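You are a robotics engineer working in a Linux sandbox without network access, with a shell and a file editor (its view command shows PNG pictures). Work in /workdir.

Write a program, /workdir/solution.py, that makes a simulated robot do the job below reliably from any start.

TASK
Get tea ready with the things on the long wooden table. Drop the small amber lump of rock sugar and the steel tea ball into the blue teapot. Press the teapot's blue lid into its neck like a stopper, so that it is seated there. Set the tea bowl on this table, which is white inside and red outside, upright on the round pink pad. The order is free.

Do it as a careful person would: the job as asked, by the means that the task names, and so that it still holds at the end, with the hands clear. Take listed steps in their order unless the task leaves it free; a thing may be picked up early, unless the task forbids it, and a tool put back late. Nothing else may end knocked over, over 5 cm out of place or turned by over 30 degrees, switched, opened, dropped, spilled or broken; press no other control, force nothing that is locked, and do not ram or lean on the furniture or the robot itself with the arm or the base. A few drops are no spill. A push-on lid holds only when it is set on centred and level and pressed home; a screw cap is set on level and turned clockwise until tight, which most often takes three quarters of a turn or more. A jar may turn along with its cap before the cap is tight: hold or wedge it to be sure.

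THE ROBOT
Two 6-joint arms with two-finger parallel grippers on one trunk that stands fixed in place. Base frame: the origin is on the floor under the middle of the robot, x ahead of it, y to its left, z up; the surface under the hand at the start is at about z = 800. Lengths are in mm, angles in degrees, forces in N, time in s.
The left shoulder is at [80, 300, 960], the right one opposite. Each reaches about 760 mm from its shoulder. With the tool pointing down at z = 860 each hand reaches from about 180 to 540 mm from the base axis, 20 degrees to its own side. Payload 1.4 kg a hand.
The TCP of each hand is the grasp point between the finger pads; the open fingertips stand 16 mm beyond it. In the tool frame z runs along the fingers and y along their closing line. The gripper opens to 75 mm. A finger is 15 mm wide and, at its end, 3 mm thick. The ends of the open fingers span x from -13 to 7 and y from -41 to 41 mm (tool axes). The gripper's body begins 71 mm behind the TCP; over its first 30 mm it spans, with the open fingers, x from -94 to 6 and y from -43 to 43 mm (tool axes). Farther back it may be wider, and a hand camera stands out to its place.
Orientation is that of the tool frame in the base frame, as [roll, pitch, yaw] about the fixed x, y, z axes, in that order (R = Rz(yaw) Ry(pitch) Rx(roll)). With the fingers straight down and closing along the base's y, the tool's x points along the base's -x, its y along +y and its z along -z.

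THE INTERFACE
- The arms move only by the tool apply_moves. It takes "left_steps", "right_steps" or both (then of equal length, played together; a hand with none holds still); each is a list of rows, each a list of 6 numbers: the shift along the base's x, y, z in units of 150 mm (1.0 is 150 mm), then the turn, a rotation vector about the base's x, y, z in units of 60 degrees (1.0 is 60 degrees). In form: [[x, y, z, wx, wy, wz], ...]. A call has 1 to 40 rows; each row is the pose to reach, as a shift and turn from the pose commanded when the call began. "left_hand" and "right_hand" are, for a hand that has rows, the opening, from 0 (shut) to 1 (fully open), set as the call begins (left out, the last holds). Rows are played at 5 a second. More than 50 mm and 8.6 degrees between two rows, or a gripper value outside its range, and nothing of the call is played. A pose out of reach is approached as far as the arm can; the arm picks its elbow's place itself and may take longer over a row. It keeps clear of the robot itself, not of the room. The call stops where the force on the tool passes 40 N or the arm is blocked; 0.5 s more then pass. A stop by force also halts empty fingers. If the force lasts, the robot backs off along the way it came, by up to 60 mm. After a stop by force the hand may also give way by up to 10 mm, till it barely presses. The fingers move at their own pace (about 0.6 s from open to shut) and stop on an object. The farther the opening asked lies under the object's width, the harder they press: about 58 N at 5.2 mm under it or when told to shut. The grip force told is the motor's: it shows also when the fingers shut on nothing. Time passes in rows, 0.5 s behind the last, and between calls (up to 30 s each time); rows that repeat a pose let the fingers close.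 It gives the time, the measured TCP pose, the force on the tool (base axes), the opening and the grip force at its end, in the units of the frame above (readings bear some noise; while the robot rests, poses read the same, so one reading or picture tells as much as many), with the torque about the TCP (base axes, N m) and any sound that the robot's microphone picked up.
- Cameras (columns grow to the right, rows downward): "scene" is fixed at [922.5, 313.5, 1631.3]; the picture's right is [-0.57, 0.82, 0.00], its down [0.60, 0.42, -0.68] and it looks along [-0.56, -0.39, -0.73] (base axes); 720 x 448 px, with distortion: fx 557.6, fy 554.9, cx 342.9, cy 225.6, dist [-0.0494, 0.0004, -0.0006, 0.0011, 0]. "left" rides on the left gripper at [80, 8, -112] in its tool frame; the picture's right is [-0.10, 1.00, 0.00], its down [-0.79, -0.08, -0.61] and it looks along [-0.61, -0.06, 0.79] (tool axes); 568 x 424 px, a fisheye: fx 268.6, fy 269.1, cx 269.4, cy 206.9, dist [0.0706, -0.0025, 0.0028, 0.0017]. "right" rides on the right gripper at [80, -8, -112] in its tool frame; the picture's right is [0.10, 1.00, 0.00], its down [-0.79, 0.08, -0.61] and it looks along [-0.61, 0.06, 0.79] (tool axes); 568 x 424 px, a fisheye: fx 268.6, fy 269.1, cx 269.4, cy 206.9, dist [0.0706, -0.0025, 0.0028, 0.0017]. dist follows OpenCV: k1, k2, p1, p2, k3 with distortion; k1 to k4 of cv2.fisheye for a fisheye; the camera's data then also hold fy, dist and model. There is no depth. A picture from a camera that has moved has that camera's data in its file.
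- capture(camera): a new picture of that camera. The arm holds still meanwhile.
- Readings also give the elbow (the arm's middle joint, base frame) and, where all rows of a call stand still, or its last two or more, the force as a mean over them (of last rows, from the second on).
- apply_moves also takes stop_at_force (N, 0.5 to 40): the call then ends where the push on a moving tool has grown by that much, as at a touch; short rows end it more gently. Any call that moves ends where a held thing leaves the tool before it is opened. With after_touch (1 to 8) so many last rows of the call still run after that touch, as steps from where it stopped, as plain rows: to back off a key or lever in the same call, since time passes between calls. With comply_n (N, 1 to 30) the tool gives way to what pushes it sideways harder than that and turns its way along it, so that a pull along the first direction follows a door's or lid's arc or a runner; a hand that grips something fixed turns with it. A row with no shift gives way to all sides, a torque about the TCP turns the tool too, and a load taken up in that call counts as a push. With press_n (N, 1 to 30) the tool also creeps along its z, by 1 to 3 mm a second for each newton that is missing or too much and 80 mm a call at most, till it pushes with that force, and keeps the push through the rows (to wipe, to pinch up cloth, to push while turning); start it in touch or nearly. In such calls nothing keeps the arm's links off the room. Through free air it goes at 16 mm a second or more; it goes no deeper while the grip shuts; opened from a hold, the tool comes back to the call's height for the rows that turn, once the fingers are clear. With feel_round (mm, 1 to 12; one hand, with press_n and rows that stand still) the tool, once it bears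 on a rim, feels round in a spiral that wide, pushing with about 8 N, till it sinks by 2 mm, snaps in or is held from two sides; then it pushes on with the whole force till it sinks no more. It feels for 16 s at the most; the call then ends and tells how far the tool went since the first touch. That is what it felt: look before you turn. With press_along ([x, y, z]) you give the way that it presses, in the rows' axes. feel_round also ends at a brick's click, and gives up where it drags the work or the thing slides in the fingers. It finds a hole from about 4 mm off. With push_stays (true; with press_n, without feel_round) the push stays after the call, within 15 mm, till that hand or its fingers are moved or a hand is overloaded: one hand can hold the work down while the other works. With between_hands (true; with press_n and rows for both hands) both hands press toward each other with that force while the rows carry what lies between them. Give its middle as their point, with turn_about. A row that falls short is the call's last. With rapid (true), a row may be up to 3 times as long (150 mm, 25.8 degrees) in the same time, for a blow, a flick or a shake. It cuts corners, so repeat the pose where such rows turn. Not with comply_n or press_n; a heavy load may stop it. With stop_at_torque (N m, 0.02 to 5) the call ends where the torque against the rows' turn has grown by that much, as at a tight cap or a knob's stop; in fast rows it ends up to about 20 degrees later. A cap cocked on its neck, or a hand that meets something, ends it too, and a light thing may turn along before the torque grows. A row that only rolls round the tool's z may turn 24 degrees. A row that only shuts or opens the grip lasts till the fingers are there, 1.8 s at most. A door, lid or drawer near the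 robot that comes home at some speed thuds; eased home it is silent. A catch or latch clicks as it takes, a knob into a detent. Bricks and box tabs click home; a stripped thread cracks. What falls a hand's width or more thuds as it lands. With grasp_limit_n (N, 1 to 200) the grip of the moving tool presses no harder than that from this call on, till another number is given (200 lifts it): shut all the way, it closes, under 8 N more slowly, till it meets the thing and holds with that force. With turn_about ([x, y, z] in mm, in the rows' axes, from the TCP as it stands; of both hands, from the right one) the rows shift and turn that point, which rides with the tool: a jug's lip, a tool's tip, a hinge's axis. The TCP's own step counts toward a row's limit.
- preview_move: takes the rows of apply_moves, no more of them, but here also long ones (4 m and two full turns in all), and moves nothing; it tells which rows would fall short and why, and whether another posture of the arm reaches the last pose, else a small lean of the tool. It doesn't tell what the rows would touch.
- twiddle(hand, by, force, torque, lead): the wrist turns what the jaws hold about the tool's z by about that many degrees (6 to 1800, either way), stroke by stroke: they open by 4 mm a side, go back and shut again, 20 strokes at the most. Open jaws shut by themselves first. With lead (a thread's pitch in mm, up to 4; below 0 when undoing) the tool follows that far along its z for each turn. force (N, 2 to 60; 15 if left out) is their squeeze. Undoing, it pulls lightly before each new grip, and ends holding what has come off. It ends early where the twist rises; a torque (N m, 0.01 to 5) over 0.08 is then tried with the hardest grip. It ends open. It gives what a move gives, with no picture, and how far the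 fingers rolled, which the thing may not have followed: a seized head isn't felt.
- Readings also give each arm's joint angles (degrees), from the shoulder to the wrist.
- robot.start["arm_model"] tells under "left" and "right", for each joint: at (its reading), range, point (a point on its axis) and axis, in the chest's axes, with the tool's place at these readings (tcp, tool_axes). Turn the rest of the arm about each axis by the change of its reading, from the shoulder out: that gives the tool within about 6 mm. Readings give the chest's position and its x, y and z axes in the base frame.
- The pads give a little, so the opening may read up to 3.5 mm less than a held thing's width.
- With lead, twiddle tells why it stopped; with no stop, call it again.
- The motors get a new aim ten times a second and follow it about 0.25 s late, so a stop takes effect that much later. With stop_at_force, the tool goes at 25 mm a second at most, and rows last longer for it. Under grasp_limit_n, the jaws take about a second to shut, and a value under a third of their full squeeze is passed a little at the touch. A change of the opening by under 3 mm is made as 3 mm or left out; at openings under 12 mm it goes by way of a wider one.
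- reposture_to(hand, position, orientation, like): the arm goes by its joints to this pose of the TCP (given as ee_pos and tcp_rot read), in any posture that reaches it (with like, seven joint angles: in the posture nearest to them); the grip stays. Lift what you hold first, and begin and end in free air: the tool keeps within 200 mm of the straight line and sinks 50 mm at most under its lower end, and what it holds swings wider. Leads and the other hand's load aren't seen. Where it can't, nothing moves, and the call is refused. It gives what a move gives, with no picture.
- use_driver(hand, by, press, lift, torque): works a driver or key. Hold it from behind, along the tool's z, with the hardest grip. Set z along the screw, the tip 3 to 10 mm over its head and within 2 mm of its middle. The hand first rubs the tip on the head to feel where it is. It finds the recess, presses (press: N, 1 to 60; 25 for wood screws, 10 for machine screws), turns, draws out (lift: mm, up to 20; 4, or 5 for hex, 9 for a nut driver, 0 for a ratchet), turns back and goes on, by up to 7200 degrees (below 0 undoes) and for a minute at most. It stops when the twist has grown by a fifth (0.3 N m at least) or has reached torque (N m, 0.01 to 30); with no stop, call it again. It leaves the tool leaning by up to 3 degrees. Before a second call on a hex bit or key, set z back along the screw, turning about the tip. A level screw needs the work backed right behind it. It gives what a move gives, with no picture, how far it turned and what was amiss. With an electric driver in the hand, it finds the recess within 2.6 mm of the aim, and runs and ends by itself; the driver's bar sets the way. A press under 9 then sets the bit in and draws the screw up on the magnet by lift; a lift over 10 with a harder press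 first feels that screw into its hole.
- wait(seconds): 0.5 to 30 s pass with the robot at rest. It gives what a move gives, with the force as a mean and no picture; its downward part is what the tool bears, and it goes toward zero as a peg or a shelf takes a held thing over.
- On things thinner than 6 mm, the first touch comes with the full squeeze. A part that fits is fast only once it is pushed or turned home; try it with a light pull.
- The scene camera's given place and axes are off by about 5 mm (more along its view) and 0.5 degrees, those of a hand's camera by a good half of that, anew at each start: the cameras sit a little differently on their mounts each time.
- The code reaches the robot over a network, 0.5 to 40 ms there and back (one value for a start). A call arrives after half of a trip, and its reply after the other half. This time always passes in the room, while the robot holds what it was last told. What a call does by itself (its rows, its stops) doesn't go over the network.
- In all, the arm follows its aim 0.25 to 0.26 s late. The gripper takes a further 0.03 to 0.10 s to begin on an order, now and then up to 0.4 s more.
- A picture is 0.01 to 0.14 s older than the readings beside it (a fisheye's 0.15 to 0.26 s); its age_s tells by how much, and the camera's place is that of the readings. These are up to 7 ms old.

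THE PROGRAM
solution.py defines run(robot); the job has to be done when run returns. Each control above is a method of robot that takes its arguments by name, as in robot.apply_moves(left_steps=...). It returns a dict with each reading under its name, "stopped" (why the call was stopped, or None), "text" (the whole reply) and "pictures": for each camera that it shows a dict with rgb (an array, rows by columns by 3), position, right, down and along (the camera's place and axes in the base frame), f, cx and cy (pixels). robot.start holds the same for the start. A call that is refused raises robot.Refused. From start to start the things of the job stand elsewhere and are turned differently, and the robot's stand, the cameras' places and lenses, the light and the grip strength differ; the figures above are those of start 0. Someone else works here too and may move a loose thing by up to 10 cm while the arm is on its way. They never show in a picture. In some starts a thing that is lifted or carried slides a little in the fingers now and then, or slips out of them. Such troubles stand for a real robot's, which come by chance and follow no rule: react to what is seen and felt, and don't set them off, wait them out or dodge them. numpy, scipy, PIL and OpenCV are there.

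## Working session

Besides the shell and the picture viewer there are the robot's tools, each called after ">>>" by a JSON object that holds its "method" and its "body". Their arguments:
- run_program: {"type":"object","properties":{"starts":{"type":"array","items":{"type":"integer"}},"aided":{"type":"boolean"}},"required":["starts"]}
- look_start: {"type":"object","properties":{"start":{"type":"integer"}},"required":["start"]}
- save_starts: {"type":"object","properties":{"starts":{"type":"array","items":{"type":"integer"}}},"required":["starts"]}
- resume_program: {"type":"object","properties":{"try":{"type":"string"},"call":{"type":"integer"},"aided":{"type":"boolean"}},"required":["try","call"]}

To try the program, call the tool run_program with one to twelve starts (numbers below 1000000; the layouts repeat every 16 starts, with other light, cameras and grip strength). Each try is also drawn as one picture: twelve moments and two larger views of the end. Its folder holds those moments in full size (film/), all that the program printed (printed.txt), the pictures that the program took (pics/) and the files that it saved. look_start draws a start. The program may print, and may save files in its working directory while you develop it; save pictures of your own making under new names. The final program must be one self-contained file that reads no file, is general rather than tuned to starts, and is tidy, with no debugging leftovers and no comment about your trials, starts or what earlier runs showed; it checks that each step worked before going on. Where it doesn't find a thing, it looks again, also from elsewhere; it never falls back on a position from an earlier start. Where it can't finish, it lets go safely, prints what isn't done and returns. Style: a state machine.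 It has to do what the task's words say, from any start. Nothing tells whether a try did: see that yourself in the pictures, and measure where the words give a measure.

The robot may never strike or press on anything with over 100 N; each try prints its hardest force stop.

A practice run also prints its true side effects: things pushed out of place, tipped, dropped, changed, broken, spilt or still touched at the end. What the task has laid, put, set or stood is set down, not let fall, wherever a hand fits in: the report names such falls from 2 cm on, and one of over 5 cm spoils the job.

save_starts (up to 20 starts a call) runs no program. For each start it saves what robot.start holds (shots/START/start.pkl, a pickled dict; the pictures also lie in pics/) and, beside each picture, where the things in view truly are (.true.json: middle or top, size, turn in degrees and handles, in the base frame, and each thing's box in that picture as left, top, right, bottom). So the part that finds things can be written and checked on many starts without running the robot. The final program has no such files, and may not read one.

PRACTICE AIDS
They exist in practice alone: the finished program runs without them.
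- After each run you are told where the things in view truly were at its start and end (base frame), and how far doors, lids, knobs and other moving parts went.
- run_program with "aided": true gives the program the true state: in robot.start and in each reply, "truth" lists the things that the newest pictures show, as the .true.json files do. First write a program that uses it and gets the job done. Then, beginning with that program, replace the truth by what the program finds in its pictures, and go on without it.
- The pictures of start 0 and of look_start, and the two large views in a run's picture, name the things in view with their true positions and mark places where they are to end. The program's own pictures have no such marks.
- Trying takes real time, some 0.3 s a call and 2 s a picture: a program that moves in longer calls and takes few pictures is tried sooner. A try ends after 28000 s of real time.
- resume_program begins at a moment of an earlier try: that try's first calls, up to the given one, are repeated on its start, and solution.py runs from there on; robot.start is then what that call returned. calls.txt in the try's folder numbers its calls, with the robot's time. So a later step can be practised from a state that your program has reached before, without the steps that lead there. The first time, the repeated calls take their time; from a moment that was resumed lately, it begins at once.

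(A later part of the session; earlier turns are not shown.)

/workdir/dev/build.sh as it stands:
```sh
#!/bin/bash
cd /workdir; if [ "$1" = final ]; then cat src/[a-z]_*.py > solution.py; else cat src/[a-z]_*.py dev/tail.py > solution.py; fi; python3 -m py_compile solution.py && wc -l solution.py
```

```bash
cd /workdir && cat src/d_things.py src/e_arm.py
```

```text
# ---------------------------------------------------------------------------------------------
# The things and their outlines
# ---------------------------------------------------------------------------------------------

@dataclass(frozen=True)
class Outline:
    """The edge of an ellipsoid on a thing's axis, with a colour inside it.  A flat one is a circle.

    A circle painted on a cone shows only where the cone, whose normal rises by slope, faces the eye.
    """
    colour: str
    radii: tuple
    height: float
    slope: float = 90.0

    def points(self, pose, eye, count, grow=0.0):
        centre = pose.place([0, 0, self.height])[..., None, :]
        local = (eye - centre) @ pose.R / self.radii
        toward, far = unit(local), np.maximum(length(local), 1.01)[..., None]
        second = unit(np.cross(toward, [1, 0, 0]))
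        ring = circle(count)[:, :1] * np.cross(second, toward) + circle(count)[:, 1:2] * second
        size = np.sqrt(1 - far ** -2) * (1 + grow / self.radii[0])
        return centre + ((toward / far + size * ring) * self.radii) @ pose.R.T

    def shown(self, pose, eye, points):
        slope = np.radians(self.slope)
        normals = (circle(points.shape[-2]) * np.cos(slope) + UP * np.sin(slope)) @ pose.R.T
        return (self.slope == 90) | (np.sum(normals * unit(eye - points), -1) > 0.2)


@dataclass(frozen=True)
class Silhouette(Outline):
    """The edge of a convex, turned body whose rings are given as (radius, height)."""
    rings: tuple = ()

    def points(self, pose, eye, count, grow=0.0):
        centre = pose.place([0, 0, self.height])[..., None, :]
        local = (eye - centre) @ pose.R
        toward, second = unit(local), unit(np.cross(local, [1, 0, 0]))
        ways = circle(count)[:, :1] * np.cross(second, toward) + circle(count)[:, 1:2] * second
        extremes = np.array([unit(ways * [1, 1, 0]) * r + UP * (z - self.height) for r, z in self.rings])
        extent = np.max(np.sum(extremes * ways, -1) / (1 - np.sum(extremes * toward, -1) / length(local)), 0)
        radii = np.min(extent[..., None, :] / np.maximum(circle(count) @ circle(count).T, 0.01), -1)
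        return centre + (ways * (radii[..., None] + grow)) @ pose.R.T


@dataclass(eq=False)
class Thing:
    """A thing of the job, with the width at which it is gripped and the squeeze that it bears.

    Its profile lists (radius, height).  Its pose is that of its foot, where it was seen last;
    found tells whether the last look for it succeeded.
    """
    name: str
    outlines: tuple
    profile: tuple
    least_score: float
    width: float = 0.0
    squeeze: float = 0.0
    pose: Pose = None
    found: bool = False

    @property
    def radius(self):
        return max(radius for radius, _ in self.profile)

    @property
    def opening(self):
        """The gap between the fingers for taking it."""
        return min(self.width + 28, FULL_GAP)

    def forget(self):
        self.pose, self.found = None, False

    def hull(self, pose=None):
        return (pose or self.pose).place(np.vstack([circle(16) * r + UP * z for r, z in self.profile]))

    def tubes(self):
        """Upright tubes that enclose it: x, y, inner and outer radius, top."""
        x, y, z = self.pose.p
        return [(x, y, -1, radius, z + height) for radius, height in self.profile[1:]]

    @property
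    def margin(self):
        """How far inside and outside its outline colours are compared."""
        return min(0.15 * self.outlines[0].radii[0] + 4.5, 15)

    def visibility(self, view, places):
        """From 0 to 1: whether the view is near and steep enough to tell the thing at these places."""
        steepness = (view.pose.p[2] - TABLE) / np.maximum(apart(places, view.pose.p) - self.radius - 170, 1)
        return ramp(self.margin / view.pixel_size(places), 1.2, 3.5) * ramp(steepness, 0.48, 0.68)

    def search(self, views, grounded, centre, reach):
        """Places within reach of centre where the first outline shows: (place, score, each view's score).

        views lists (view, clear pixels); later ones count more, as the thing may have been moved.
        """
        outline, margin = self.outlines[0], self.margin
        step = 0.7 * margin
        grid = box(*(np.arange(-int(r / step), int(r / step) + 1) * step for r in reach), [0])
        places = grounded(centre + grid)
        found, seen = np.zeros((2, len(views), len(grid)))
        for i, (view, clear) in enumerate(views):
            image = view.likeness(outline.colour)
            weight = 1.4 ** (i + 1 - len(views)) * self.visibility(view, places)
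            for part in np.array_split(np.flatnonzero(weight), len(grid) // 2000 + 1):
                inner, outer = (view.project(outline.points(Pose(places[part], np.eye(3)), view.pose.p, 12, grow))
                                for grow in (-margin, margin))
                free = (sample(clear, inner) > 0.99) & (sample(clear, outer) > 0.99)
                fall = np.clip(sample(image, inner) - sample(image, outer), -0.3, 1)
                found[i, part], seen[i, part] = weight[part] * np.mean([free * fall, free], -1)
        score = found.sum(0) / (seen.sum(0) + 0.2)
        peaks, least = [], max(self.least_score, 0.6 * score.max())
        while len(peaks) < 4 and score.max() >= least:
            best = score.argmax()
            peaks.append((places[best], score[best], found[:, best] / (seen[:, best] + 0.05)))
            score[length(grid - grid[best]) < 2.5 * margin] = -1
        return peaks

    def fit(self, views, pose, spread, slack):
        """The pose near this one that fits the views, the share of the outlines seen there, and their length."""
        def predict(x):
            parts = []
            for (view, clear), outline in itertools.product(views, self.outlines):
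                points = outline.points(pose.moved(x), view.pose.p, 60)
                uv = view.project(points)
                parts.append((view.contrast(outline.colour), clear, uv, outward(uv),
                              outline.shown(pose.moved(x), view.pose.p, points)))
            return parts

        pixel = min(view.pixel_size(pose.p) for view, _ in views)
        reaches = np.round(np.geomspace(max(slack / pixel, 3), max(1.5 / pixel, 2), 5))
        x, share, count = fit_edges(predict, np.maximum(spread, 1e-3), reaches, max(1.2 / pixel, 1.5))
        return pose.moved(x), share, count / 60

    def is_near(self, place):
        return self.pose is not None and apart(place, self.pose.p) < 12

    def refine(self, views, place, spread):
        """Like fit, for the thing standing upright near this place."""
        return self.fit(views, Pose(place, np.eye(3)), [spread, spread, 1, 0, 0, 0], spread + 4)


class Pad(Thing):
    RADIUS, TOP = 160.0, 15.0


class Lump(Thing):
    """A longish thing; the x axis of its pose runs along it."""

    def refine(self, views, place, spread):
        fits = [self.fit(views, Pose(place, about(2, yaw)), [6, 6, 1, 0, 0, 30], 6) for yaw in (0, 45, 90, 135)]
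        return max(fits, key=lambda fit: fit[1])


class Teapot(Thing):
    """The teapot; the x axis of its pose runs through spout and handle."""

    MOUTH, RIM, SEAT = 34.0, 116.0, 104.0

    @property
    def seat(self):
        """Where the foot of the seated lid is."""
        return self.pose.p + self.SEAT * UP

    def tubes(self):
        wings = self.pose.place(box((-108, -92, -76, 76, 92, 108), [0], [self.RIM]))
        return ([(x, y, self.MOUTH, radius + 4, top) for x, y, _, radius, top in super().tubes()]
                + [(x, y, -1, 17, top) for x, y, top in wings])

    def refine(self, views, place, spread):
        pose, *quality = super().refine(views, place, spread)
        if self.is_near(pose.p):
            return Pose(pose.p, self.pose.R), *quality
        turns = Pose(pose.p, about(2, np.arange(0, 180, 4)))
        probes = turns.place(box((-110, -100, -90, -80, 80, 90, 100, 110), [0], (50, 65, 80, 95)))
        blue = 0
        for view, clear in views:
            beside = view.without([self.hull(pose)], clear) * view.likeness("blue")
            blue = blue + sample(beside, view.project(probes)).sum(-1)
        return Pose(pose.p, turns.R[np.argmax(blue)]), *quality

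    def is_covered(self, view):
        """Whether its mouth looks blue in the view, as under the lid."""
        uv = view.project(self.pose.place(np.vstack([circle(12) * r + self.RIM * UP for r in (10, 17, 24)])))
        clear = sample(view.clear, uv) > 0.99
        return clear.sum() > 6 and sample(view.likeness("blue"), uv[clear]).mean() > 0.45


def tea_things():
    """The things, the large ones first."""
    belly = ((43, 1), (52, 12), (60, 25), (64.5, 40), (66, 55), (64.5, 70), (58, 85), (48, 100), (38.5, 116))
    ball = ((10.5, 0.5), (17.5, 13), (21.5, 20.5), (17.5, 29.5), (12, 35), (5, 38))
    return (Pad("pad", (Outline("pink", (160, 160, 3), 13),), ((167, 0), (167, 15)), 0.35),
            Teapot("teapot", (Silhouette("blue", (65, 65, 62), 56, rings=belly),
                              Outline("blue", (47.8, 47.8, 0.1), 100, slope=30),
                              Outline("unblue", (34.6, 34.6, 0.1), 115.7, slope=89)),
                   ((48, 0), (67, 35), (67, 78), (54, 100), (40, 117)), 0.28),
            Thing("tea bowl", (Outline("white", (57, 57, 0.5), 52),), ((28, 0), (47, 25), (58, 53)), 0.45, 4, 35),
            Thing("lid", (Outline("blue", (41, 41, 3.5), 12.5),),
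                  ((34, 0), (42, 9), (42, 17), (20, 25), (11, 54)), 0.45, 20, 60),
            Lump("sugar", (Outline("amber", (13.5, 9.2, 7.8), 8),), ((14, 0), (14, 16)), 0.3, 19, 7),
            Thing("tea ball", (Silhouette("steel", (21, 21, 19), 20, rings=ball),),
                  ((12, 0), (23, 20), (20, 36), (10, 64)), 0.32, 42, 20))


# ---------------------------------------------------------------------------------------------
# Moving an arm
# ---------------------------------------------------------------------------------------------

class Arm:
    """One arm, steered by its true pose and with the play of its joints taken up."""

    PLAY = np.array([0.24, 0.64, 0.3, 0.18, 0.22, 0.27])
    STIFFNESS = np.radians([80.0, 80.0, 80.0, 10.0, 10.0, 10.0])
    ROW_UNITS = np.array([150.0] * 3 + [60.0] * 3)

    def __init__(self, robot, side):
        self.robot, self.side = robot, side
        self.mirror = np.array([1.0, 1.0 if side == "left" else -1.0, 1.0])
        self.chain = Chain(robot.start, side)
        self.load, self.held = None, None
        self.read(robot.start)
        self.aim = self.q
        camera = View(robot.start["pictures"][side]).given
        self.linkage = Linkage(self.chain, self.chain.forward(self.q).inverse() @ camera)

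    def read(self, reply):
        self.reply = reply
        R = Rotation.from_euler("xyz", reply[f"{self.side}_tcp_rot"], degrees=True).as_matrix()
        self.q = self.chain.inverse(Pose(np.array(reply[f"{self.side}_ee_pos"]), R))
        self.gap = reply[f"{self.side}_finger_gap"]

    @property
    def pose(self):
        return self.linkage.true_pose(self.q)

    @property
    def load_pose(self):
        return self.pose @ self.held

    @property
    def holds(self):
        return self.load is not None and self.gap > max(self.load.width - 7, 1)

    def bodies(self):
        """Convex bodies round the arm's links and its hand."""
        joints = self.chain.skeleton(self.q)[1][:5]
        joints[0, 2] -= 50
        block = box(*[(-45, 45)] * 3)
        links = [filled(np.vstack([a + block, b + block])) for a, b in zip(joints, joints[1:])]
        return links + [self.pose.place(part) for part in hand_parts(self.gap)]

    def play(self, aims, gap=None, **options):
        """One call, with a row for each of these commanded joint angles."""
        origin = self.chain.forward(self.aim)
        options[f"{self.side}_steps"] = [(origin.step_to(self.chain.forward(aim)) / self.ROW_UNITS).tolist()
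                                         for aim in aims]
        if gap is not None:
            options[f"{self.side}_hand"] = float(np.clip(gap / FULL_GAP, 0, 1))
        self.read(self.robot.apply_moves(**options))
        if self.reply["stopped"] or "out of reach" in self.reply["text"]:
            self.aim = self.q
            raise Setback(f"the {self.side} arm has stopped: {self.reply['stopped'] or 'out of reach'}")
        self.aim = aims[-1]

    def lead(self, path, gap=None):
        """Move through these joint angles, aiming ahead by the joints' play.

        What the arm lags beyond that play is sag, and the next call makes up for it.
        """
        aims, lag = [], self.aim - self.q
        for last, q in zip([self.q, *path], path):
            lag = lag + (self.PLAY * np.sign(q - last) - lag) * (1 - np.exp(-np.abs(q - last) / 0.45))
            aims.append(q + lag)
        self.play(aims, gap)
        sag = self.aim - self.q - np.clip(self.aim - self.q, -self.PLAY, self.PLAY)
        self.aim = self.aim - sag + 0.4 * np.clip(sag, -0.6, 0.6)

    def follow(self, path, stride, gap=None):
        """Move through these joint angles, easing in and out, by at most stride in a row."""
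        poses = [self.chain.forward(q) for q in path]
        steps = np.array([a.step_to(b) for a, b in zip(poses, poses[1:])])
        way = np.r_[0, np.cumsum(np.maximum(length(steps[:, :3]), 6 * length(steps[:, 3:])) + 1e-6)]
        t = np.r_[np.linspace(0, 1, int(1.5 * way[-1] / stride) + 2)[1:], 1]
        rows = np.stack([np.interp(way[-1] * t * t * (3 - 2 * t), way, joint) for joint in np.transpose(path)], -1)
        for part in np.array_split(rows, len(rows) // 40 + 1):
            self.lead(part, gap)

    def line_to(self, goal):
        """Joint angles along the straight line to a pose."""
        begin = self.pose
        step = begin.step_to(goal)
        shares = np.linspace(0, 1, int(length(step) / 15) + 2)[1:]
        return np.array([self.q] + [self.linkage.joints(begin.moved(step * share)) for share in shares])

    def glide(self, goal, stride=14.0, gap=None):
        self.follow(self.line_to(goal), stride, gap)

    def settle(self, goal, within=1.5):
        """Glide to a pose, and correct until the arm is there."""
        for _ in range(5):
            miss = self.pose.step_to(goal)
            if length(miss[:3]) < within and length(miss[3:]) < within:
                break
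            self.glide(goal)

    def grip(self, gap, **options):
        self.play([self.aim] * (4 if gap else 9), gap, **options)

    def exert(self, force):
        """Push on what the tool touches with this force for a moment.  Returns the force felt.

        A hard push may be stopped as blocked; the aim then stays where the joints had given way to.
        """
        tool, points, axes = self.chain.skeleton(self.q)
        torques = np.sum(axes * np.cross(tool.p - points, force), -1) / 1000
        rest, peak = self.aim, self.chain.confined(self.q + torques / self.STIFFNESS)
        felt = -0.8 * force
        try:
            self.play([*np.linspace(rest, peak, 8)[1:], peak])
            felt = np.array(self.reply[f"{self.side}_ft_force"])
            self.play([*np.linspace(peak, rest, 8)[1:], rest])
        except Setback as stop:
            self.aim = self.q + 0.1 * (peak - self.q) * ("blocked" in str(stop))
            self.play([*np.linspace(self.aim, rest, 4)[1:], rest])
        return felt
```

```bash
cd /workdir && cat src/f_world.py src/g_plan.py
```

```text
# ---------------------------------------------------------------------------------------------
# What is known of the table
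# ---------------------------------------------------------------------------------------------

class World:
    """The arms, the cameras and the things."""

    MIDDLE, EXTENT = np.array([570.0, 0.0, TABLE]), (345.0, 580.0)

    def __init__(self, robot):
        self.robot = robot
        self.arms = [Arm(robot, side) for side in SIDES]
        self.things = tea_things()
        self.pad, self.pot, self.bowl, self.lid, self.sugar, self.ball = self.things
        self.first_shots = [(View(robot.start["pictures"][arm.side]), arm, arm.q) for arm in self.arms]
        self.atlas = None

    def capture(self, camera):
        return View(self.robot.capture(camera=camera)["pictures"][camera])

    def register(self, view, arm, q, gap):
        """Mask the gripper and its load in a hand camera's view, and find the view's true pose."""
        view.pose = arm.linkage.mount
        view.past_hand = view.without(hand_parts(gap)[:4])
        view.clear = view.without([arm.load.hull(arm.held)] if arm.load else [], view.past_hand, border=6)
        self.atlas.add(view, arm.linkage, q)
        return view

    def look(self, arm):
        return self.register(self.capture(arm.side), arm, arm.q, arm.gap)

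    def overview(self):
        view = self.capture("scene")
        view.pose = self.atlas.scene.pose if self.atlas else view.given
        view.clear = view.without([body for arm in self.arms for body in arm.bodies()])
        return view

    def calibrate(self, scene, shots):
        """Set up the atlas from an overview and from (view, arm, joint angles) with open fingers."""
        for arm in self.arms:
            views = [view for view, owner, _ in shots + self.first_shots if owner is arm]
            arm.linkage.mount = fit_mount(views, arm.linkage.mount, FULL_GAP)
        self.atlas = Atlas(scene, [arm.linkage for arm in self.arms])
        views = [self.register(view, arm, q, FULL_GAP) for view, arm, q in shots + self.first_shots]
        return views[:len(shots)]

    def standing(self, but=()):
        return [thing for thing in self.things if thing.pose is not None and thing not in but]

    @property
    def lid_is_on(self):
        return self.lid.pose is not None and self.lid.pose.p[2] > TABLE + Teapot.SEAT / 2

    @property
    def bowl_is_on_pad(self):
        return apart(self.bowl.pose.p, self.pad.pose.p) < Pad.RADIUS - 45

    def masked(self, views, thing):
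        """Each view with the pixels that neither the robot nor other things take up."""
        under = self.pot if thing is self.lid and self.lid_is_on else None
        hulls = [other.hull() for other in self.standing((self.pad, thing, under))]
        return [(view, view.without(hulls)) for view in views]

    def grounded(self, places, thing):
        """The places, moved to the height at which the thing would stand there."""
        places = np.array(places, float)
        places[..., 2] = TABLE
        if self.pad.pose is not None and thing is not self.pad:
            places[..., 2] += Pad.TOP * (apart(places, self.pad.pose.p) < Pad.RADIUS)
        if thing is self.lid and self.lid_is_on:
            places[..., 2] += Teapot.SEAT * (apart(places, self.pot.pose.p) < Teapot.MOUTH)
        return places

    def locate(self, thing, views, reach=None, around=None):
        """Find a thing: within reach of its last place or of another thing, or anywhere.  True if it was found."""
        views, options = self.masked(views, thing), []
        good = [view for view in views if thing.pose is not None and thing.visibility(view[0], thing.pose.p) > 0.2]
        if good:
            pose, share, extent = thing.refine(good, self.grounded(thing.pose.p, thing), 3)
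            if share > 0.28 and extent > 0.2:
                options.append((1.5 * share ** 2 * extent, pose))
        area = ((around or thing).pose.p, (reach, reach)) if reach else (self.MIDDLE, self.EXTENT)
        for place, score, each in thing.search(views, lambda places: self.grounded(places, thing), *area):
            pose, share, extent = thing.refine([view for view, own in zip(views, each) if own > 0.6 * score], place, 6)
            if share > 0.33 and extent > 0.3 * len(thing.outlines):
                options.append((share ** 2 * extent, pose))
        if options:
            thing.pose = max(options, key=lambda option: option[0])[1]
            if thing is self.pot and self.lid_is_on:
                self.lid.pose = Pose(self.pot.seat, np.eye(3))
        thing.found = bool(options)
        return thing.found

    def find(self, things, views):
        """Look for those of the things that are missing.  True if none is missing any more."""
        for thing in things:
            if not thing.found and thing is self.lid and self.pot.found and self.pot.is_covered(views[-1]):
                thing.pose, thing.found = Pose(self.pot.seat, np.eye(3)), True
            elif not thing.found:
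                self.locate(thing, views)
        return all(thing.found for thing in things)

    def is_gone(self, thing, view):
        """Whether the view shows the thing's place well, and the thing does not stand there."""
        if thing.visibility(view, thing.pose.p) < 0.4:
            return False
        pose, share, extent = thing.refine(self.masked([view], thing), self.grounded(thing.pose.p, thing), 3)
        return extent > 0.4 * len(thing.outlines) and (share < 0.33 or not thing.is_near(pose.p))

    def refresh(self, view, but=()):
        """Follow things that have been moved.  True if there were any."""
        moved = False
        for thing in self.standing((*but, self.lid) if self.lid_is_on else but):
            before = thing.pose
            if self.is_gone(thing, view) and self.locate(thing, [view], 130):
                moved |= not thing.is_near(before.p)
        return moved

    def measure_load(self, arm, view):
        """Find how the lid or the bowl lies in the hand, where it may have slid or swung."""
        if arm.load not in (self.lid, self.bowl):
            return
        options = []
        for swing in (0, 14, -14, 28, -28):
            guess = arm.pose @ Pose(np.zeros(3), about(1, swing)) @ arm.held
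            pose, share, extent = arm.load.fit([(view, view.past_hand)], guess, [3, 3, 3, 5, 5, 0], 8)
            stray = length(arm.load_pose.step_to(pose)[:3])
            if share > (0.65 if stray > 7 else 0.35) and extent > 0.25:
                options.append((share - 0.015 * stray, pose))
        if options:
            arm.held = arm.pose.inverse() @ max(options, key=lambda option: option[0])[1]

    def clearance(self, arm, poses, gap, but=(), held=None):
        """How far the hand, and its load, stay from table, robot and things at each of these poses."""
        parts = hand_parts(gap)
        points = poses.place(np.vstack(parts + ([held] if held is not None else [])))
        room = np.hypot(np.maximum(points[..., 0] - 150, 0), np.maximum(points[..., 2] - 910, 0)).min(-1)
        room = np.minimum(room, points[:, 2 * len(parts[0]):, 2].min(-1) - TABLE)
        xs, ys, zs = np.ascontiguousarray(np.moveaxis(points, -1, 0), np.float32)
        for x, y, inner, outer, top in np.float32([tube for thing in self.standing(but) for tube in thing.tubes()]):
            radial = np.sqrt((xs - x) ** 2 + (ys - y) ** 2)
            aside = np.maximum(np.maximum(radial - outer, inner - radial), 0)
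            room = np.minimum(room, np.sqrt((aside ** 2 + np.maximum(zs - top, 0) ** 2).min(-1)))
        return room


# ---------------------------------------------------------------------------------------------
# Choosing poses and routes.  A plan is (cost, pose); one that cannot be done costs infinitely much.
# ---------------------------------------------------------------------------------------------

LEANS = (-16.0, -8.0, 0.0, 8.0, 16.0, 22.0, 28.0, 33.0, 38.0, 42.0, 45.0, 48.0)
BOWL_WALL = 22.0
RELAY_COST = 40.0


def cheapest(plans):
    cost, choice = min(plans, key=lambda plan: plan[0], default=(np.inf, None))
    return cost, choice if cost < np.inf else None


def holding(point, at, R):
    """The tool's pose, turned by R, that has this point at the place 'at' of the tool frame."""
    return Pose(np.array(point, float) - R @ np.array(at, float), R)


def grasps(world, thing):
    """Plans for the tool in a thing's frame: the bowl is taken by its wall, the lid by its knob."""
    if thing is world.bowl:
        return [((lean / 35) ** 2, holding((-56, 0, 52), (-4, 0, -7), facing(0, BOWL_WALL, roll) @ about(1, -lean)))
                for roll in (-90, 90) for lean in (0, 15, 28, 40)]
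    height, at = {world.lid: (44, (-2.5, 0, 3)), world.ball: (21, (-2, 0, 2)), world.sugar: (8, (2, 0, 11))}[thing]
    return [((lean / 24) ** 2, holding((0, 0, height), at, facing(0, lean))) for lean in LEANS]


def best_turn(world, arm, foot, grasp, gap, but, held=None, prefer=None):
    """Turn a grasp about the upright through foot for the best reach and clearance.

    The arm must also reach the pose drawn back for a look, and raised.
    """
    poses = Pose(foot, about(2, np.arange(-180.0, 180.0, 5.0))) @ grasp
    q, *others = (arm.linkage.rough_joints(each) for each in (poses, poses.backed(70), poses.shifted(30 * UP)))
    slack = arm.chain.slack(np.array([q, *others])).min(0)
    fit = np.flatnonzero(slack > 2.5)
    if not len(fit):
        return np.inf, None
    poses, slack, q = poses[fit], slack[fit], q[fit]
    room = np.minimum(world.clearance(arm, poses, gap, but, held),
                      world.clearance(arm, poses.backed(40), gap, but) + 5)
    cost = ((6 / slack) ** 2 + (8 / np.maximum(room, 0.1)) ** 2 + (q[:, 4] / 40) ** 2 + (q[:, 5] / 110) ** 2
            + (prefer(poses) if prefer else 0))
    return cheapest((cost[i], poses[i]) for i in np.flatnonzero(room > 3.5))


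def plan_drop(world, arm, thing, held):
    """The pose from which a held thing drops into the teapot by the shortest way."""
    centre, plans = held.place([0, 0, thing.outlines[0].height]), []
    for lean, height in itertools.product(range(0, 51, 10), (-6, 6, 18)):
        grasp = holding((0, 0, Teapot.RIM + height), centre, facing(0, lean))
        cost, pose = best_turn(world, arm, world.pot.pose.p, grasp, thing.width + 2, (thing,), thing.hull(held))
        plans.append((cost + (lean / 40) ** 2 + ((height + 6) / 14) ** 2, pose))
    return cheapest(plans)


def plan_standing(world, arm, thing, held, places, costs):
    """The pose at which a held thing stands upright at one of these places, apart from the other things."""
    for x, y, _, radius, _ in (tube for other in world.standing((thing, world.pad)) for tube in other.tubes()):
        costs = np.where(apart(places, np.array([x, y, 0])) > radius + thing.radius + 20, costs, np.inf)
    plans = []
    for i in np.argsort(costs):
        if costs[i] < cheapest(plans)[0]:
            cost, pose = best_turn(world, arm, places[i], held.inverse(), thing.opening, (thing,))
            plans.append((cost + costs[i], pose))
    return cheapest(plans)


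def plan_delivery(world, arm, thing, held):
    """The pose at which a held thing is where it is to go; the bowl as near the pad's middle as can be."""
    if thing is world.lid:
        return best_turn(world, arm, world.pot.seat, held.inverse(), thing.opening, (thing,))
    if thing is not world.bowl:
        return plan_drop(world, arm, thing, held)
    middle, short = world.pad.pose.p + Pad.TOP * UP, np.arange(0, 101, 10)
    inward = unit((arm.chain.root - middle) * [1, 1, 0])
    return plan_standing(world, arm, thing, held, middle + np.outer(short, inward), (short / 20) ** 2)


def plan_parking(world, arm, thing, held):
    """The pose at which a held thing stands on the bare table, if possible between the arms."""
    span = [other.pose.p[1] for other in world.standing()] + [arm.pose.p[1]]
    places = box(np.arange(300, 541, 40), np.arange(min(span), max(span) + 1, 40), [TABLE])
    if world.pad.pose is not None:
        places = places[apart(places, world.pad.pose.p) > world.pad.radius + thing.radius]
    return plan_standing(world, arm, thing, held, places, (apart(places, np.array([380, 0, 0])) / 60) ** 2)


def plan_pick(world, thing):
    """The arm and the pose for taking a thing, so that it can be brought to its place or to the other arm."""
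    def across(poses):
        off = angle_between(poses.R[..., 1], thing.pose.R[:, 1])
        off = np.minimum(off, 180 - off)
        return np.minimum((off / 10) ** 2, 3 + ((90 - off) / 8) ** 2)

    plans = []
    for arm, (extra, grasp) in itertools.product(world.arms, grasps(world, thing)):
        cost, pose = best_turn(world, arm, thing.pose.p, grasp, thing.opening, (thing,),
                               prefer=across if thing is world.sugar else None)
        if cost + extra < cheapest(plans)[0]:
            onward = min(plan_delivery(world, arm, thing, grasp.inverse())[0], RELAY_COST)
            plans.append((cost + extra + onward, (arm, pose)))
    choice = cheapest(plans)[1]
    if choice is None:
        raise Setback(f"no hand can take the {thing.name}")
    return choice


def route(world, arm, goal):
    """Joint angles that lead to a pose: up, across and down, as high as things demand."""
    rises = (0, 30, 65, 105, 150, 200)
    up, down = ([arm.linkage.joints(pose.shifted(rise * UP)) for rise in rises] for pose in (arm.pose, goal))
    load = arm.load.hull(arm.held) if arm.load else None
    plans = []
    for first, last in sorted(itertools.product(range(len(rises)), repeat=2), key=sum):
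        corners = [arm.q] + up[1:first + 1] + down[last::-1]
        path = np.vstack([np.linspace(a, b, int(np.abs(b - a).max() / 2) + 1, endpoint=False)
                          for a, b in zip(corners, corners[1:])] + corners[-1:])
        poses = [arm.linkage.true_pose(q) for q in path]
        poses = Pose(np.array([pose.p for pose in poses]), np.array([pose.R for pose in poses]))
        room = world.clearance(arm, poses, max(arm.gap, 1), (arm.load,), load)
        needed = np.minimum(25, np.minimum(room[0] + 0.2 * length(poses.p - poses.p[0]),
                                           room[-1] + 0.2 * length(poses.p - poses.p[-1])) - 2)
        if room.min() >= min(room[0] - 1, room[-1] - 1, 4):
            plans.append((max((needed - room).max(), 0), path))
            if plans[-1][0] == 0:
                break
    if not plans:
        raise Setback(f"no free way for the {arm.side} hand")
    return cheapest(plans)[1]
```

```bash
cd /workdir && cat src/h_machine.py
```

```text
# ---------------------------------------------------------------------------------------------
# The state machine
# ---------------------------------------------------------------------------------------------

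class TeaMaker:
    """Each state is a method that does one step, checks it, and returns the next state.

    survey -> choose -> (search) -> fetch -> carry -> drop | seat -> press | set_down | park -> choose
    A setback in any state leads to recover.
    """

    # Stations of the left hand (point, azimuth, lean); the right hand's are their mirror images.
    REST = ((300, 480, 1010), 35, 10)
    LOOKOUTS = (((350, 180, 1010), -20, 4), ((480, 200, 1020), -15, 18))
    MORE_LOOKOUTS = (((440, 440, 1000), 15, 8), ((560, 330, 1010), 0, 25), ((570, 60, 1020), -25, 25),
                     ((400, 0, 1010), -45, 0), ((310, 260, 1000), -10, -15))
    MOST_SETBACKS = 10
    MOST_DELIVERIES = 4
    PRESS = 38.0

    def __init__(self, robot):
        self.robot = robot
        self.world = world = World(robot)
        self.jobs = {world.ball: "in the teapot", world.sugar: "in the teapot",
                     world.lid: "seated in the teapot's neck", world.bowl: "upright on the pad"}
        self.done = set()
        self.setbacks = Counter()
        self.deliveries = 0
        self.thing = self.arm = self.goal = None

    def run(self):
        state = self.survey
        while state and self.setbacks[self.thing] < 2 * self.MOST_SETBACKS:
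            try:
                state = state()
            except (Setback, self.robot.Refused) as setback:
                print(f"Setback: {setback}")
                self.setbacks[self.thing] += 1
                state = self.recover
        for thing, place in self.jobs.items():
            if thing not in self.done:
                print(f"Not done: the {thing.name} is not known to be {place}.")

    # Helpers

    @property
    def target(self):
        return self.world.pad if self.thing is self.world.bowl else self.world.pot

    def next_thing(self):
        """The thing to deal with next: the lid waits for the teapot's filling, a stubborn thing for the others."""
        world = self.world
        left = [thing for thing in self.jobs if thing not in self.done and self.setbacks[thing] < self.MOST_SETBACKS]
        if world.lid in left and (world.ball in left or world.sugar in left):
            left.remove(world.lid)
        return min(left, key=lambda thing: self.setbacks[thing] // 3, default=None)

    def travel(self, arm, goal, gap=None):
        arm.follow(route(self.world, arm, goal), 28 if arm.load else 40, gap)

    def travel_to(self, arm, station):
        point, azimuth, lean = station
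        self.travel(arm, Pose(arm.mirror * point, facing(azimuth * arm.mirror[1], lean)), FULL_GAP)

    def find_again(self, thing, leeway=15):
        """Look for a thing near its last place.  Returns the hand's view and how far that place was off."""
        world, before = self.world, thing.pose
        view = world.look(self.arm)
        if not (world.locate(thing, [view], 130) and apart(thing.pose.p, before.p) < leeway):
            thing.pose = before
            if not world.locate(thing, [view, world.overview()], 130):
                if thing is self.thing:
                    thing.forget()
                raise Setback(f"the {thing.name} is not where it was")
            if apart(thing.pose.p, before.p) > leeway:
                raise Setback(f"the {thing.name} has moved")
        return view, thing.pose.p - before.p

    def check_grip(self):
        if not self.arm.holds:
            raise Setback(f"the {self.thing.name} is not in the hand")

    def check_load(self, view, place, aside, above, tilt):
        """Measure the load in the view; it must stand on this place to within these limits."""
        self.check_grip()
        self.world.measure_load(self.arm, view)
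        pose = self.arm.load_pose
        if apart(pose.p, place) > aside or pose.p[2] - place[2] > above or angle_between(pose.R[:, 2], UP) > tilt:
            raise Setback(f"the {self.thing.name} does not sit right")

    def level_at(self, place):
        """The tool's pose at which the load, turned as it is, stands upright at this place."""
        return Pose(place, self.arm.load_pose.levelled().R) @ self.arm.held.inverse()

    def let_go(self, gap):
        self.arm.grip(gap)
        self.arm.load = None

    def leave_standing(self):
        """Let go of the load where it stands, and draw back."""
        arm, thing = self.arm, self.thing
        thing.pose, thing.found = Pose(arm.load_pose.p, arm.load_pose.levelled().R), True
        self.let_go(thing.opening)
        arm.glide(arm.pose.backed(70))

    def stand(self, place):
        """Lower the load onto a place until it rests there, and leave it."""
        arm = self.arm
        arm.settle(self.level_at(place).shifted(12 * UP), 2.5)
        arm.glide(self.level_at(place).shifted(-2 * UP), 6)
        self.check_load(self.world.look(arm), place, 20, 6, 15)
        self.leave_standing()
        self.find_again(self.thing)

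    # States

    def survey(self):
        """Look over the table with both hands and the scene camera, and find everything."""
        world, shots = self.world, []
        for arm in world.arms:
            arm.glide(Pose(np.r_[arm.pose.p[:2], max(arm.pose.p[2], TABLE + 155)], arm.pose.R), 25, FULL_GAP)
            for station in self.LOOKOUTS:
                self.travel_to(arm, station)
                shots.append((world.capture(arm.side), arm, arm.q))
            self.travel_to(arm, self.REST)
        scene = world.overview()
        views = world.calibrate(scene, shots)
        for thing in world.things:
            world.locate(thing, views + [scene])
        return self.choose

    def choose(self):
        """Draw back, see whether anything has moved, and go on with what is left."""
        world = self.world
        if self.arm:
            self.travel_to(self.arm, self.REST)
            self.arm = None
        scene = world.overview()
        world.refresh(scene)
        if world.bowl in self.done and not world.bowl_is_on_pad:
            self.done.remove(world.bowl)
        self.thing = self.next_thing()
        if self.thing is None:
            return None
        return self.fetch if world.find((self.target, self.thing), [scene]) else self.search

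    def search(self):
        """Look from more places for the next thing and for where it is to go."""
        world = self.world
        for self.arm in world.arms:
            views = []
            for station in self.LOOKOUTS + self.MORE_LOOKOUTS:
                self.travel_to(self.arm, station)
                views = views[-1:] + [world.look(self.arm)]
                if world.find((self.target, self.thing), views):
                    return self.choose
            self.travel_to(self.arm, self.REST)
        self.setbacks[self.thing] += self.MOST_SETBACKS // 3
        raise Setback(f"the {(self.thing if self.target.found else self.target).name} is nowhere to be seen")

    def fetch(self):
        """Go to the thing, looking at it again and again on the way, and take it."""
        world, thing, planned = self.world, self.thing, self.thing.pose
        arm, goal = plan_pick(world, thing)
        self.arm, self.deliveries = arm, 0
        self.travel(arm, goal.backed(80), thing.opening)
        for back in (40, 0, 0):
            view, shift = self.find_again(thing)
            if back and world.refresh(view, (thing,)):
                raise Setback("something has moved")
            if back and 20 < angle_between(thing.pose.R[:, 0], planned.R[:, 0]) < 160:
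                raise Setback(f"the {thing.name} lies at another angle")
            goal = goal.shifted(shift)
            arm.settle(goal.backed(back), 4 if back else 1.5)
        arm.load, arm.held = thing, arm.pose.inverse() @ thing.pose
        thing.forget()
        arm.grip(0, grasp_limit_n=thing.squeeze)
        self.check_grip()
        arm.glide(arm.pose.shifted(35 * UP))
        self.check_grip()
        return self.carry

    def carry(self):
        """Plan the way on: to the load's place, or to the table if this hand does not get it there."""
        world, arm, thing = self.world, self.arm, self.thing
        world.measure_load(arm, world.look(arm))
        self.check_grip()
        self.deliveries += 1
        self.goal = plan_delivery(world, arm, thing, arm.held)[1]
        if self.goal is None or self.deliveries > self.MOST_DELIVERIES:
            return self.park
        return {world.lid: self.seat, world.bowl: self.set_down}.get(thing, self.drop)

    def drop(self):
        """Bring the load into the teapot's mouth and let it go."""
        world, arm, thing = self.world, self.arm, self.thing
        self.travel(arm, self.goal.backed(70).shifted(15 * UP))
        goal = self.goal.shifted(self.find_again(world.pot)[1])
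        arm.glide(goal.shifted(25 * UP))
        arm.settle(goal, 2.5)
        self.find_again(world.pot, 8)
        self.check_grip()
        self.let_go(max(arm.gap + 10, 34))
        arm.glide(goal.shifted(25 * UP))
        arm.glide(goal.backed(70).shifted(15 * UP), gap=FULL_GAP)
        return self.confirm_drop

    def confirm_drop(self):
        """What has left the hand over the teapot's mouth is inside, unless it shows on the table around."""
        world = self.world
        view = world.look(self.arm)
        self.travel_to(self.arm, self.REST)
        self.arm = None
        if world.locate(self.thing, [view, world.overview()], 220, world.pot):
            raise Setback(f"the {self.thing.name} lies beside the teapot")
        self.done.add(self.thing)
        return self.choose

    def seat(self):
        """Set the lid into the teapot's neck, centred and level."""
        world, arm = self.world, self.arm
        self.travel(arm, self.goal.backed(60).shifted(15 * UP))
        for above in (28, 14, 14):
            world.measure_load(arm, self.find_again(world.pot)[0])
            self.check_grip()
            arm.settle(self.level_at(world.pot.seat).shifted(above * UP), 1.0)
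        arm.glide(self.level_at(world.pot.seat).shifted(-2 * UP), 5)
        self.check_load(self.find_again(world.pot)[0], world.pot.seat, 10, 7, 8)
        return self.press

    def press(self):
        """Press the lid home, and see that it stays there."""
        world, arm = self.world, self.arm
        force = self.PRESS * (0.25 * arm.pose.R[:, 2] * [1, 1, 0] - UP)
        if max(arm.exert(force)[2] for _ in range(2)) < 0.6 * self.PRESS:
            raise Setback("the lid could not be pressed firmly")
        self.check_load(world.look(arm), world.pot.seat, 12, 8, 10)
        self.leave_standing()
        if not (world.pot.is_covered(world.look(arm)) or world.pot.is_covered(world.overview())):
            world.lid.forget()
            raise Setback("the lid is not on the teapot")
        self.done.add(world.lid)
        return self.choose

    def set_down(self):
        """Stand the bowl on the pad."""
        world, arm = self.world, self.arm
        self.travel(arm, self.goal.shifted(35 * UP))
        world.measure_load(arm, self.find_again(world.pad, 25)[0])
        self.stand((self.goal @ arm.held).p * [1, 1, 0] + (TABLE + Pad.TOP) * UP)
        if not world.bowl_is_on_pad:
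            raise Setback("the tea bowl is not on the pad")
        self.done.add(world.bowl)
        return self.choose

    def park(self):
        """Stand the load on a free part of the table, from where either hand can take it anew."""
        world, arm = self.world, self.arm
        goal = plan_parking(world, arm, self.thing, arm.held)[1]
        if goal is None:
            raise Setback(f"there is no free place for the {self.thing.name}")
        place = (goal @ arm.held).p
        self.travel(arm, goal.shifted(35 * UP))
        self.stand(place)
        self.setbacks[self.thing] += 1
        return self.choose

    def recover(self):
        """Get clear of whatever is near the hand, then go on with the load or start anew."""
        world, arm, thing = self.world, self.arm, self.thing
        if arm is None:
            return self.choose if world.atlas else self.survey
        if arm.holds:
            arm.glide(arm.pose.shifted(min(25, max(TABLE + 230 - arm.pose.p[2], 1)) * UP))
            return self.carry
        over_mouth = arm.load in (world.ball, world.sugar) and apart(arm.load_pose.p, world.pot.pose.p) < Teapot.MOUTH
        if arm.load:
            self.let_go(thing.width + 10)
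        arm.glide(arm.pose.backed(60).shifted(25 * UP * over_mouth))
        return self.confirm_drop if over_mouth else self.choose


def run(robot):
    cv2.setNumThreads(1)
    TeaMaker(robot).run()
```

```bash
cd /workdir && dev/build.sh && grep -n truth solution.py; ls runs | tail -8
```

```text
1578 solution.py
021_start24
021_start3
022_start25
022_start26
022_start27
022_start28
022_start29
022_start30
```

>>> {"method": "run_program", "body": {"starts": [32,33,34,35,36,37]}}

```text
start 32: the program ran to its end; ended at 228 s after 131 calls; force stops 0; side effects: none; picture: runs/023_start32/film.png
truly, at the start (base frame, mm): rock sugar lump middle [497.0, 245.0, 808.0], turned -77.0 degrees; teapot middle [492.0, 55.0, 858.0], turned -89.0 degrees; filled tea ball middle [381.0, 189.0, 832.0], turned 103.0 degrees; teapot lid middle [406.0, -188.0, 827.0], turned 71.0 degrees; tea bowl middle [327.0, 73.0, 827.0], turned 141.0 degrees; quilted pot pad middle [740.0, -115.0, 807.0]
truly, at the end (base frame, mm): teapot middle [492.0, 55.0, 858.0], turned -89.0 degrees; teapot lid middle [495.0, 59.0, 931.0], turned 86.0 degrees; tea bowl middle [733.0, -112.0, 842.0], turned 79.0 degrees; quilted pot pad middle [740.0, -115.0, 807.0]
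#64 Setback: the lid has moved
#131 END calls 132 cpu 34 MB 363

start 33: the program ran to its end; ended at 285 s after 180 calls; force stops 0; side effects: none; picture: runs/023_start33/film.png
truly, at the start (base frame, mm): rock sugar lump middle [526.0, 119.0, 808.0], turned -22.0 degrees; teapot middle [470.0, -130.0, 858.0], turned 90.0 degrees; filled tea ball middle [427.0, 188.0, 832.0], turned 170.0 degrees; teapot lid middle [489.0, -327.0, 827.0], turned 50.0 degrees; tea bowl middle [337.0, -71.0, 827.0], turned -90.0 degrees; quilted pot pad middle [740.0, -115.0, 807.0]
truly, at the end (base frame, mm): teapot middle [470.0, -130.0, 858.0], turned 90.0 degrees; teapot lid middle [471.0, -135.0, 931.0], turned 79.0 degrees; tea bowl middle [722.0, -123.0, 842.0], turned -102.0 degrees; quilted pot pad middle [740.0, -115.0, 807.0]
#180 END calls 181 cpu 42 MB 362

start 34: the program ran to its end; ended at 159 s after 105 calls; force stops 0; side effects: none; picture: runs/023_start34/film.png
truly, at the start (base frame, mm): rock sugar lump middle [438.0, 73.0, 808.0], turned 68.0 degrees; teapot middle [466.0, -118.0, 858.0], turned -96.0 degrees; filled tea ball middle [292.0, 78.0, 832.0], turned 172.0 degrees; teapot lid middle [571.0, -446.0, 827.0], turned -96.0 degrees; tea bowl middle [318.0, -95.0, 827.0], turned 86.0 degrees; quilted pot pad middle [740.0, -215.0, 807.0]
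truly, at the end (base frame, mm): rock sugar lump middle [438.0, 73.0, 808.0], turned 68.0 degrees; teapot middle [466.0, -21.0, 858.0], turned -95.0 degrees; filled tea ball middle [498.0, 2.0, 834.0], turned 138.0 degrees; teapot lid middle [465.0, -18.0, 931.0], turned -46.0 degrees; tea bowl middle [731.0, -220.0, 842.0], turned 31.0 degrees; quilted pot pad middle [740.0, -215.0, 807.0]
#38 Setback: no hand can take the sugar
#39 Setback: no hand can take the sugar
#40 Setback: no hand can take the sugar
#63 Setback: no hand can take the sugar
#64 Setback: no hand can take the sugar
#65 Setback: no hand can take the sugar
#66 Setback: no hand can take the sugar
#67 Setback: no hand can take the sugar
#68 Setback: no hand can take the sugar
#69 Setback: no hand can take the sugar
#105 Not done: the sugar is not known to be in the teapot.
#105 END calls 106 cpu 29 MB 324

start 35: the program ran to its end; ended at 208 s after 128 calls; force stops 0; side effects: none; picture: runs/023_start35/film.png
truly, at the start (base frame, mm): rock sugar lump middle [587.0, 213.0, 808.0], turned 61.0 degrees; teapot middle [446.0, 46.0, 858.0], turned 89.0 degrees; filled tea ball middle [477.0, 294.0, 832.0], turned -102.0 degrees; teapot lid middle [451.0, -220.0, 827.0], turned -122.0 degrees; tea bowl middle [290.0, 90.0, 827.0], turned 90.0 degrees; quilted pot pad middle [690.0, -15.0, 807.0]
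truly, at the end (base frame, mm): teapot middle [446.0, 46.0, 858.0], turned 89.0 degrees; filled tea ball middle [485.0, 36.0, 833.0], turned -148.0 degrees; teapot lid middle [448.0, 43.0, 931.0], turned -91.0 degrees; tea bowl middle [682.0, -17.0, 842.0], turned 42.0 degrees; quilted pot pad middle [690.0, -15.0, 807.0]
#116 Setback: the tea bowl does not sit right
#128 END calls 129 cpu 30 MB 330

start 36: the program ran to its end; ended at 225 s after 139 calls; force stops 0; side effects: none; picture: runs/023_start36/film.png
truly, at the start (base frame, mm): rock sugar lump middle [656.0, 36.0, 808.0], turned 118.0 degrees; teapot middle [520.0, -254.0, 858.0], turned 90.0 degrees; filled tea ball middle [424.0, -67.0, 832.0], turned 21.0 degrees; teapot lid middle [416.0, -463.0, 827.0], turned -119.0 degrees; tea bowl middle [390.0, -258.0, 827.0], turned 90.0 degrees; quilted pot pad middle [790.0, -265.0, 807.0]
truly, at the end (base frame, mm): rock sugar lump middle [500.0, -272.0, 814.0], turned 65.0 degrees; teapot middle [520.0, -254.0, 858.0], turned 90.0 degrees; teapot lid middle [522.0, -259.0, 931.0], turned -89.0 degrees; tea bowl middle [753.0, -264.0, 842.0], turned 109.0 degrees; quilted pot pad middle [790.0, -265.0, 807.0]
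#139 END calls 140 cpu 37 MB 375

start 37: the program ran to its end; ended at 197 s after 120 calls; force stops 0; side effects: none; picture: runs/023_start37/film.png
truly, at the start (base frame, mm): rock sugar lump middle [477.0, 270.0, 808.0], turned -93.0 degrees; teapot middle [420.0, 29.0, 858.0], turned 90.0 degrees; filled tea ball middle [399.0, 262.0, 832.0], turned 36.0 degrees; teapot lid middle [445.0, -259.0, 827.0], turned 44.0 degrees; tea bowl middle [269.0, -73.0, 827.0], turned 171.0 degrees; quilted pot pad middle [690.0, -65.0, 807.0]
truly, at the end (base frame, mm): teapot middle [420.0, 29.0, 858.0], turned 90.0 degrees; filled tea ball middle [454.0, 11.0, 837.0], turned 20.0 degrees; teapot lid middle [421.0, 27.0, 931.0], turned 85.0 degrees; tea bowl middle [683.0, -61.0, 842.0], turned 100.0 degrees; quilted pot pad middle [690.0, -65.0, 807.0]
#120 END calls 121 cpu 30 MB 336
```

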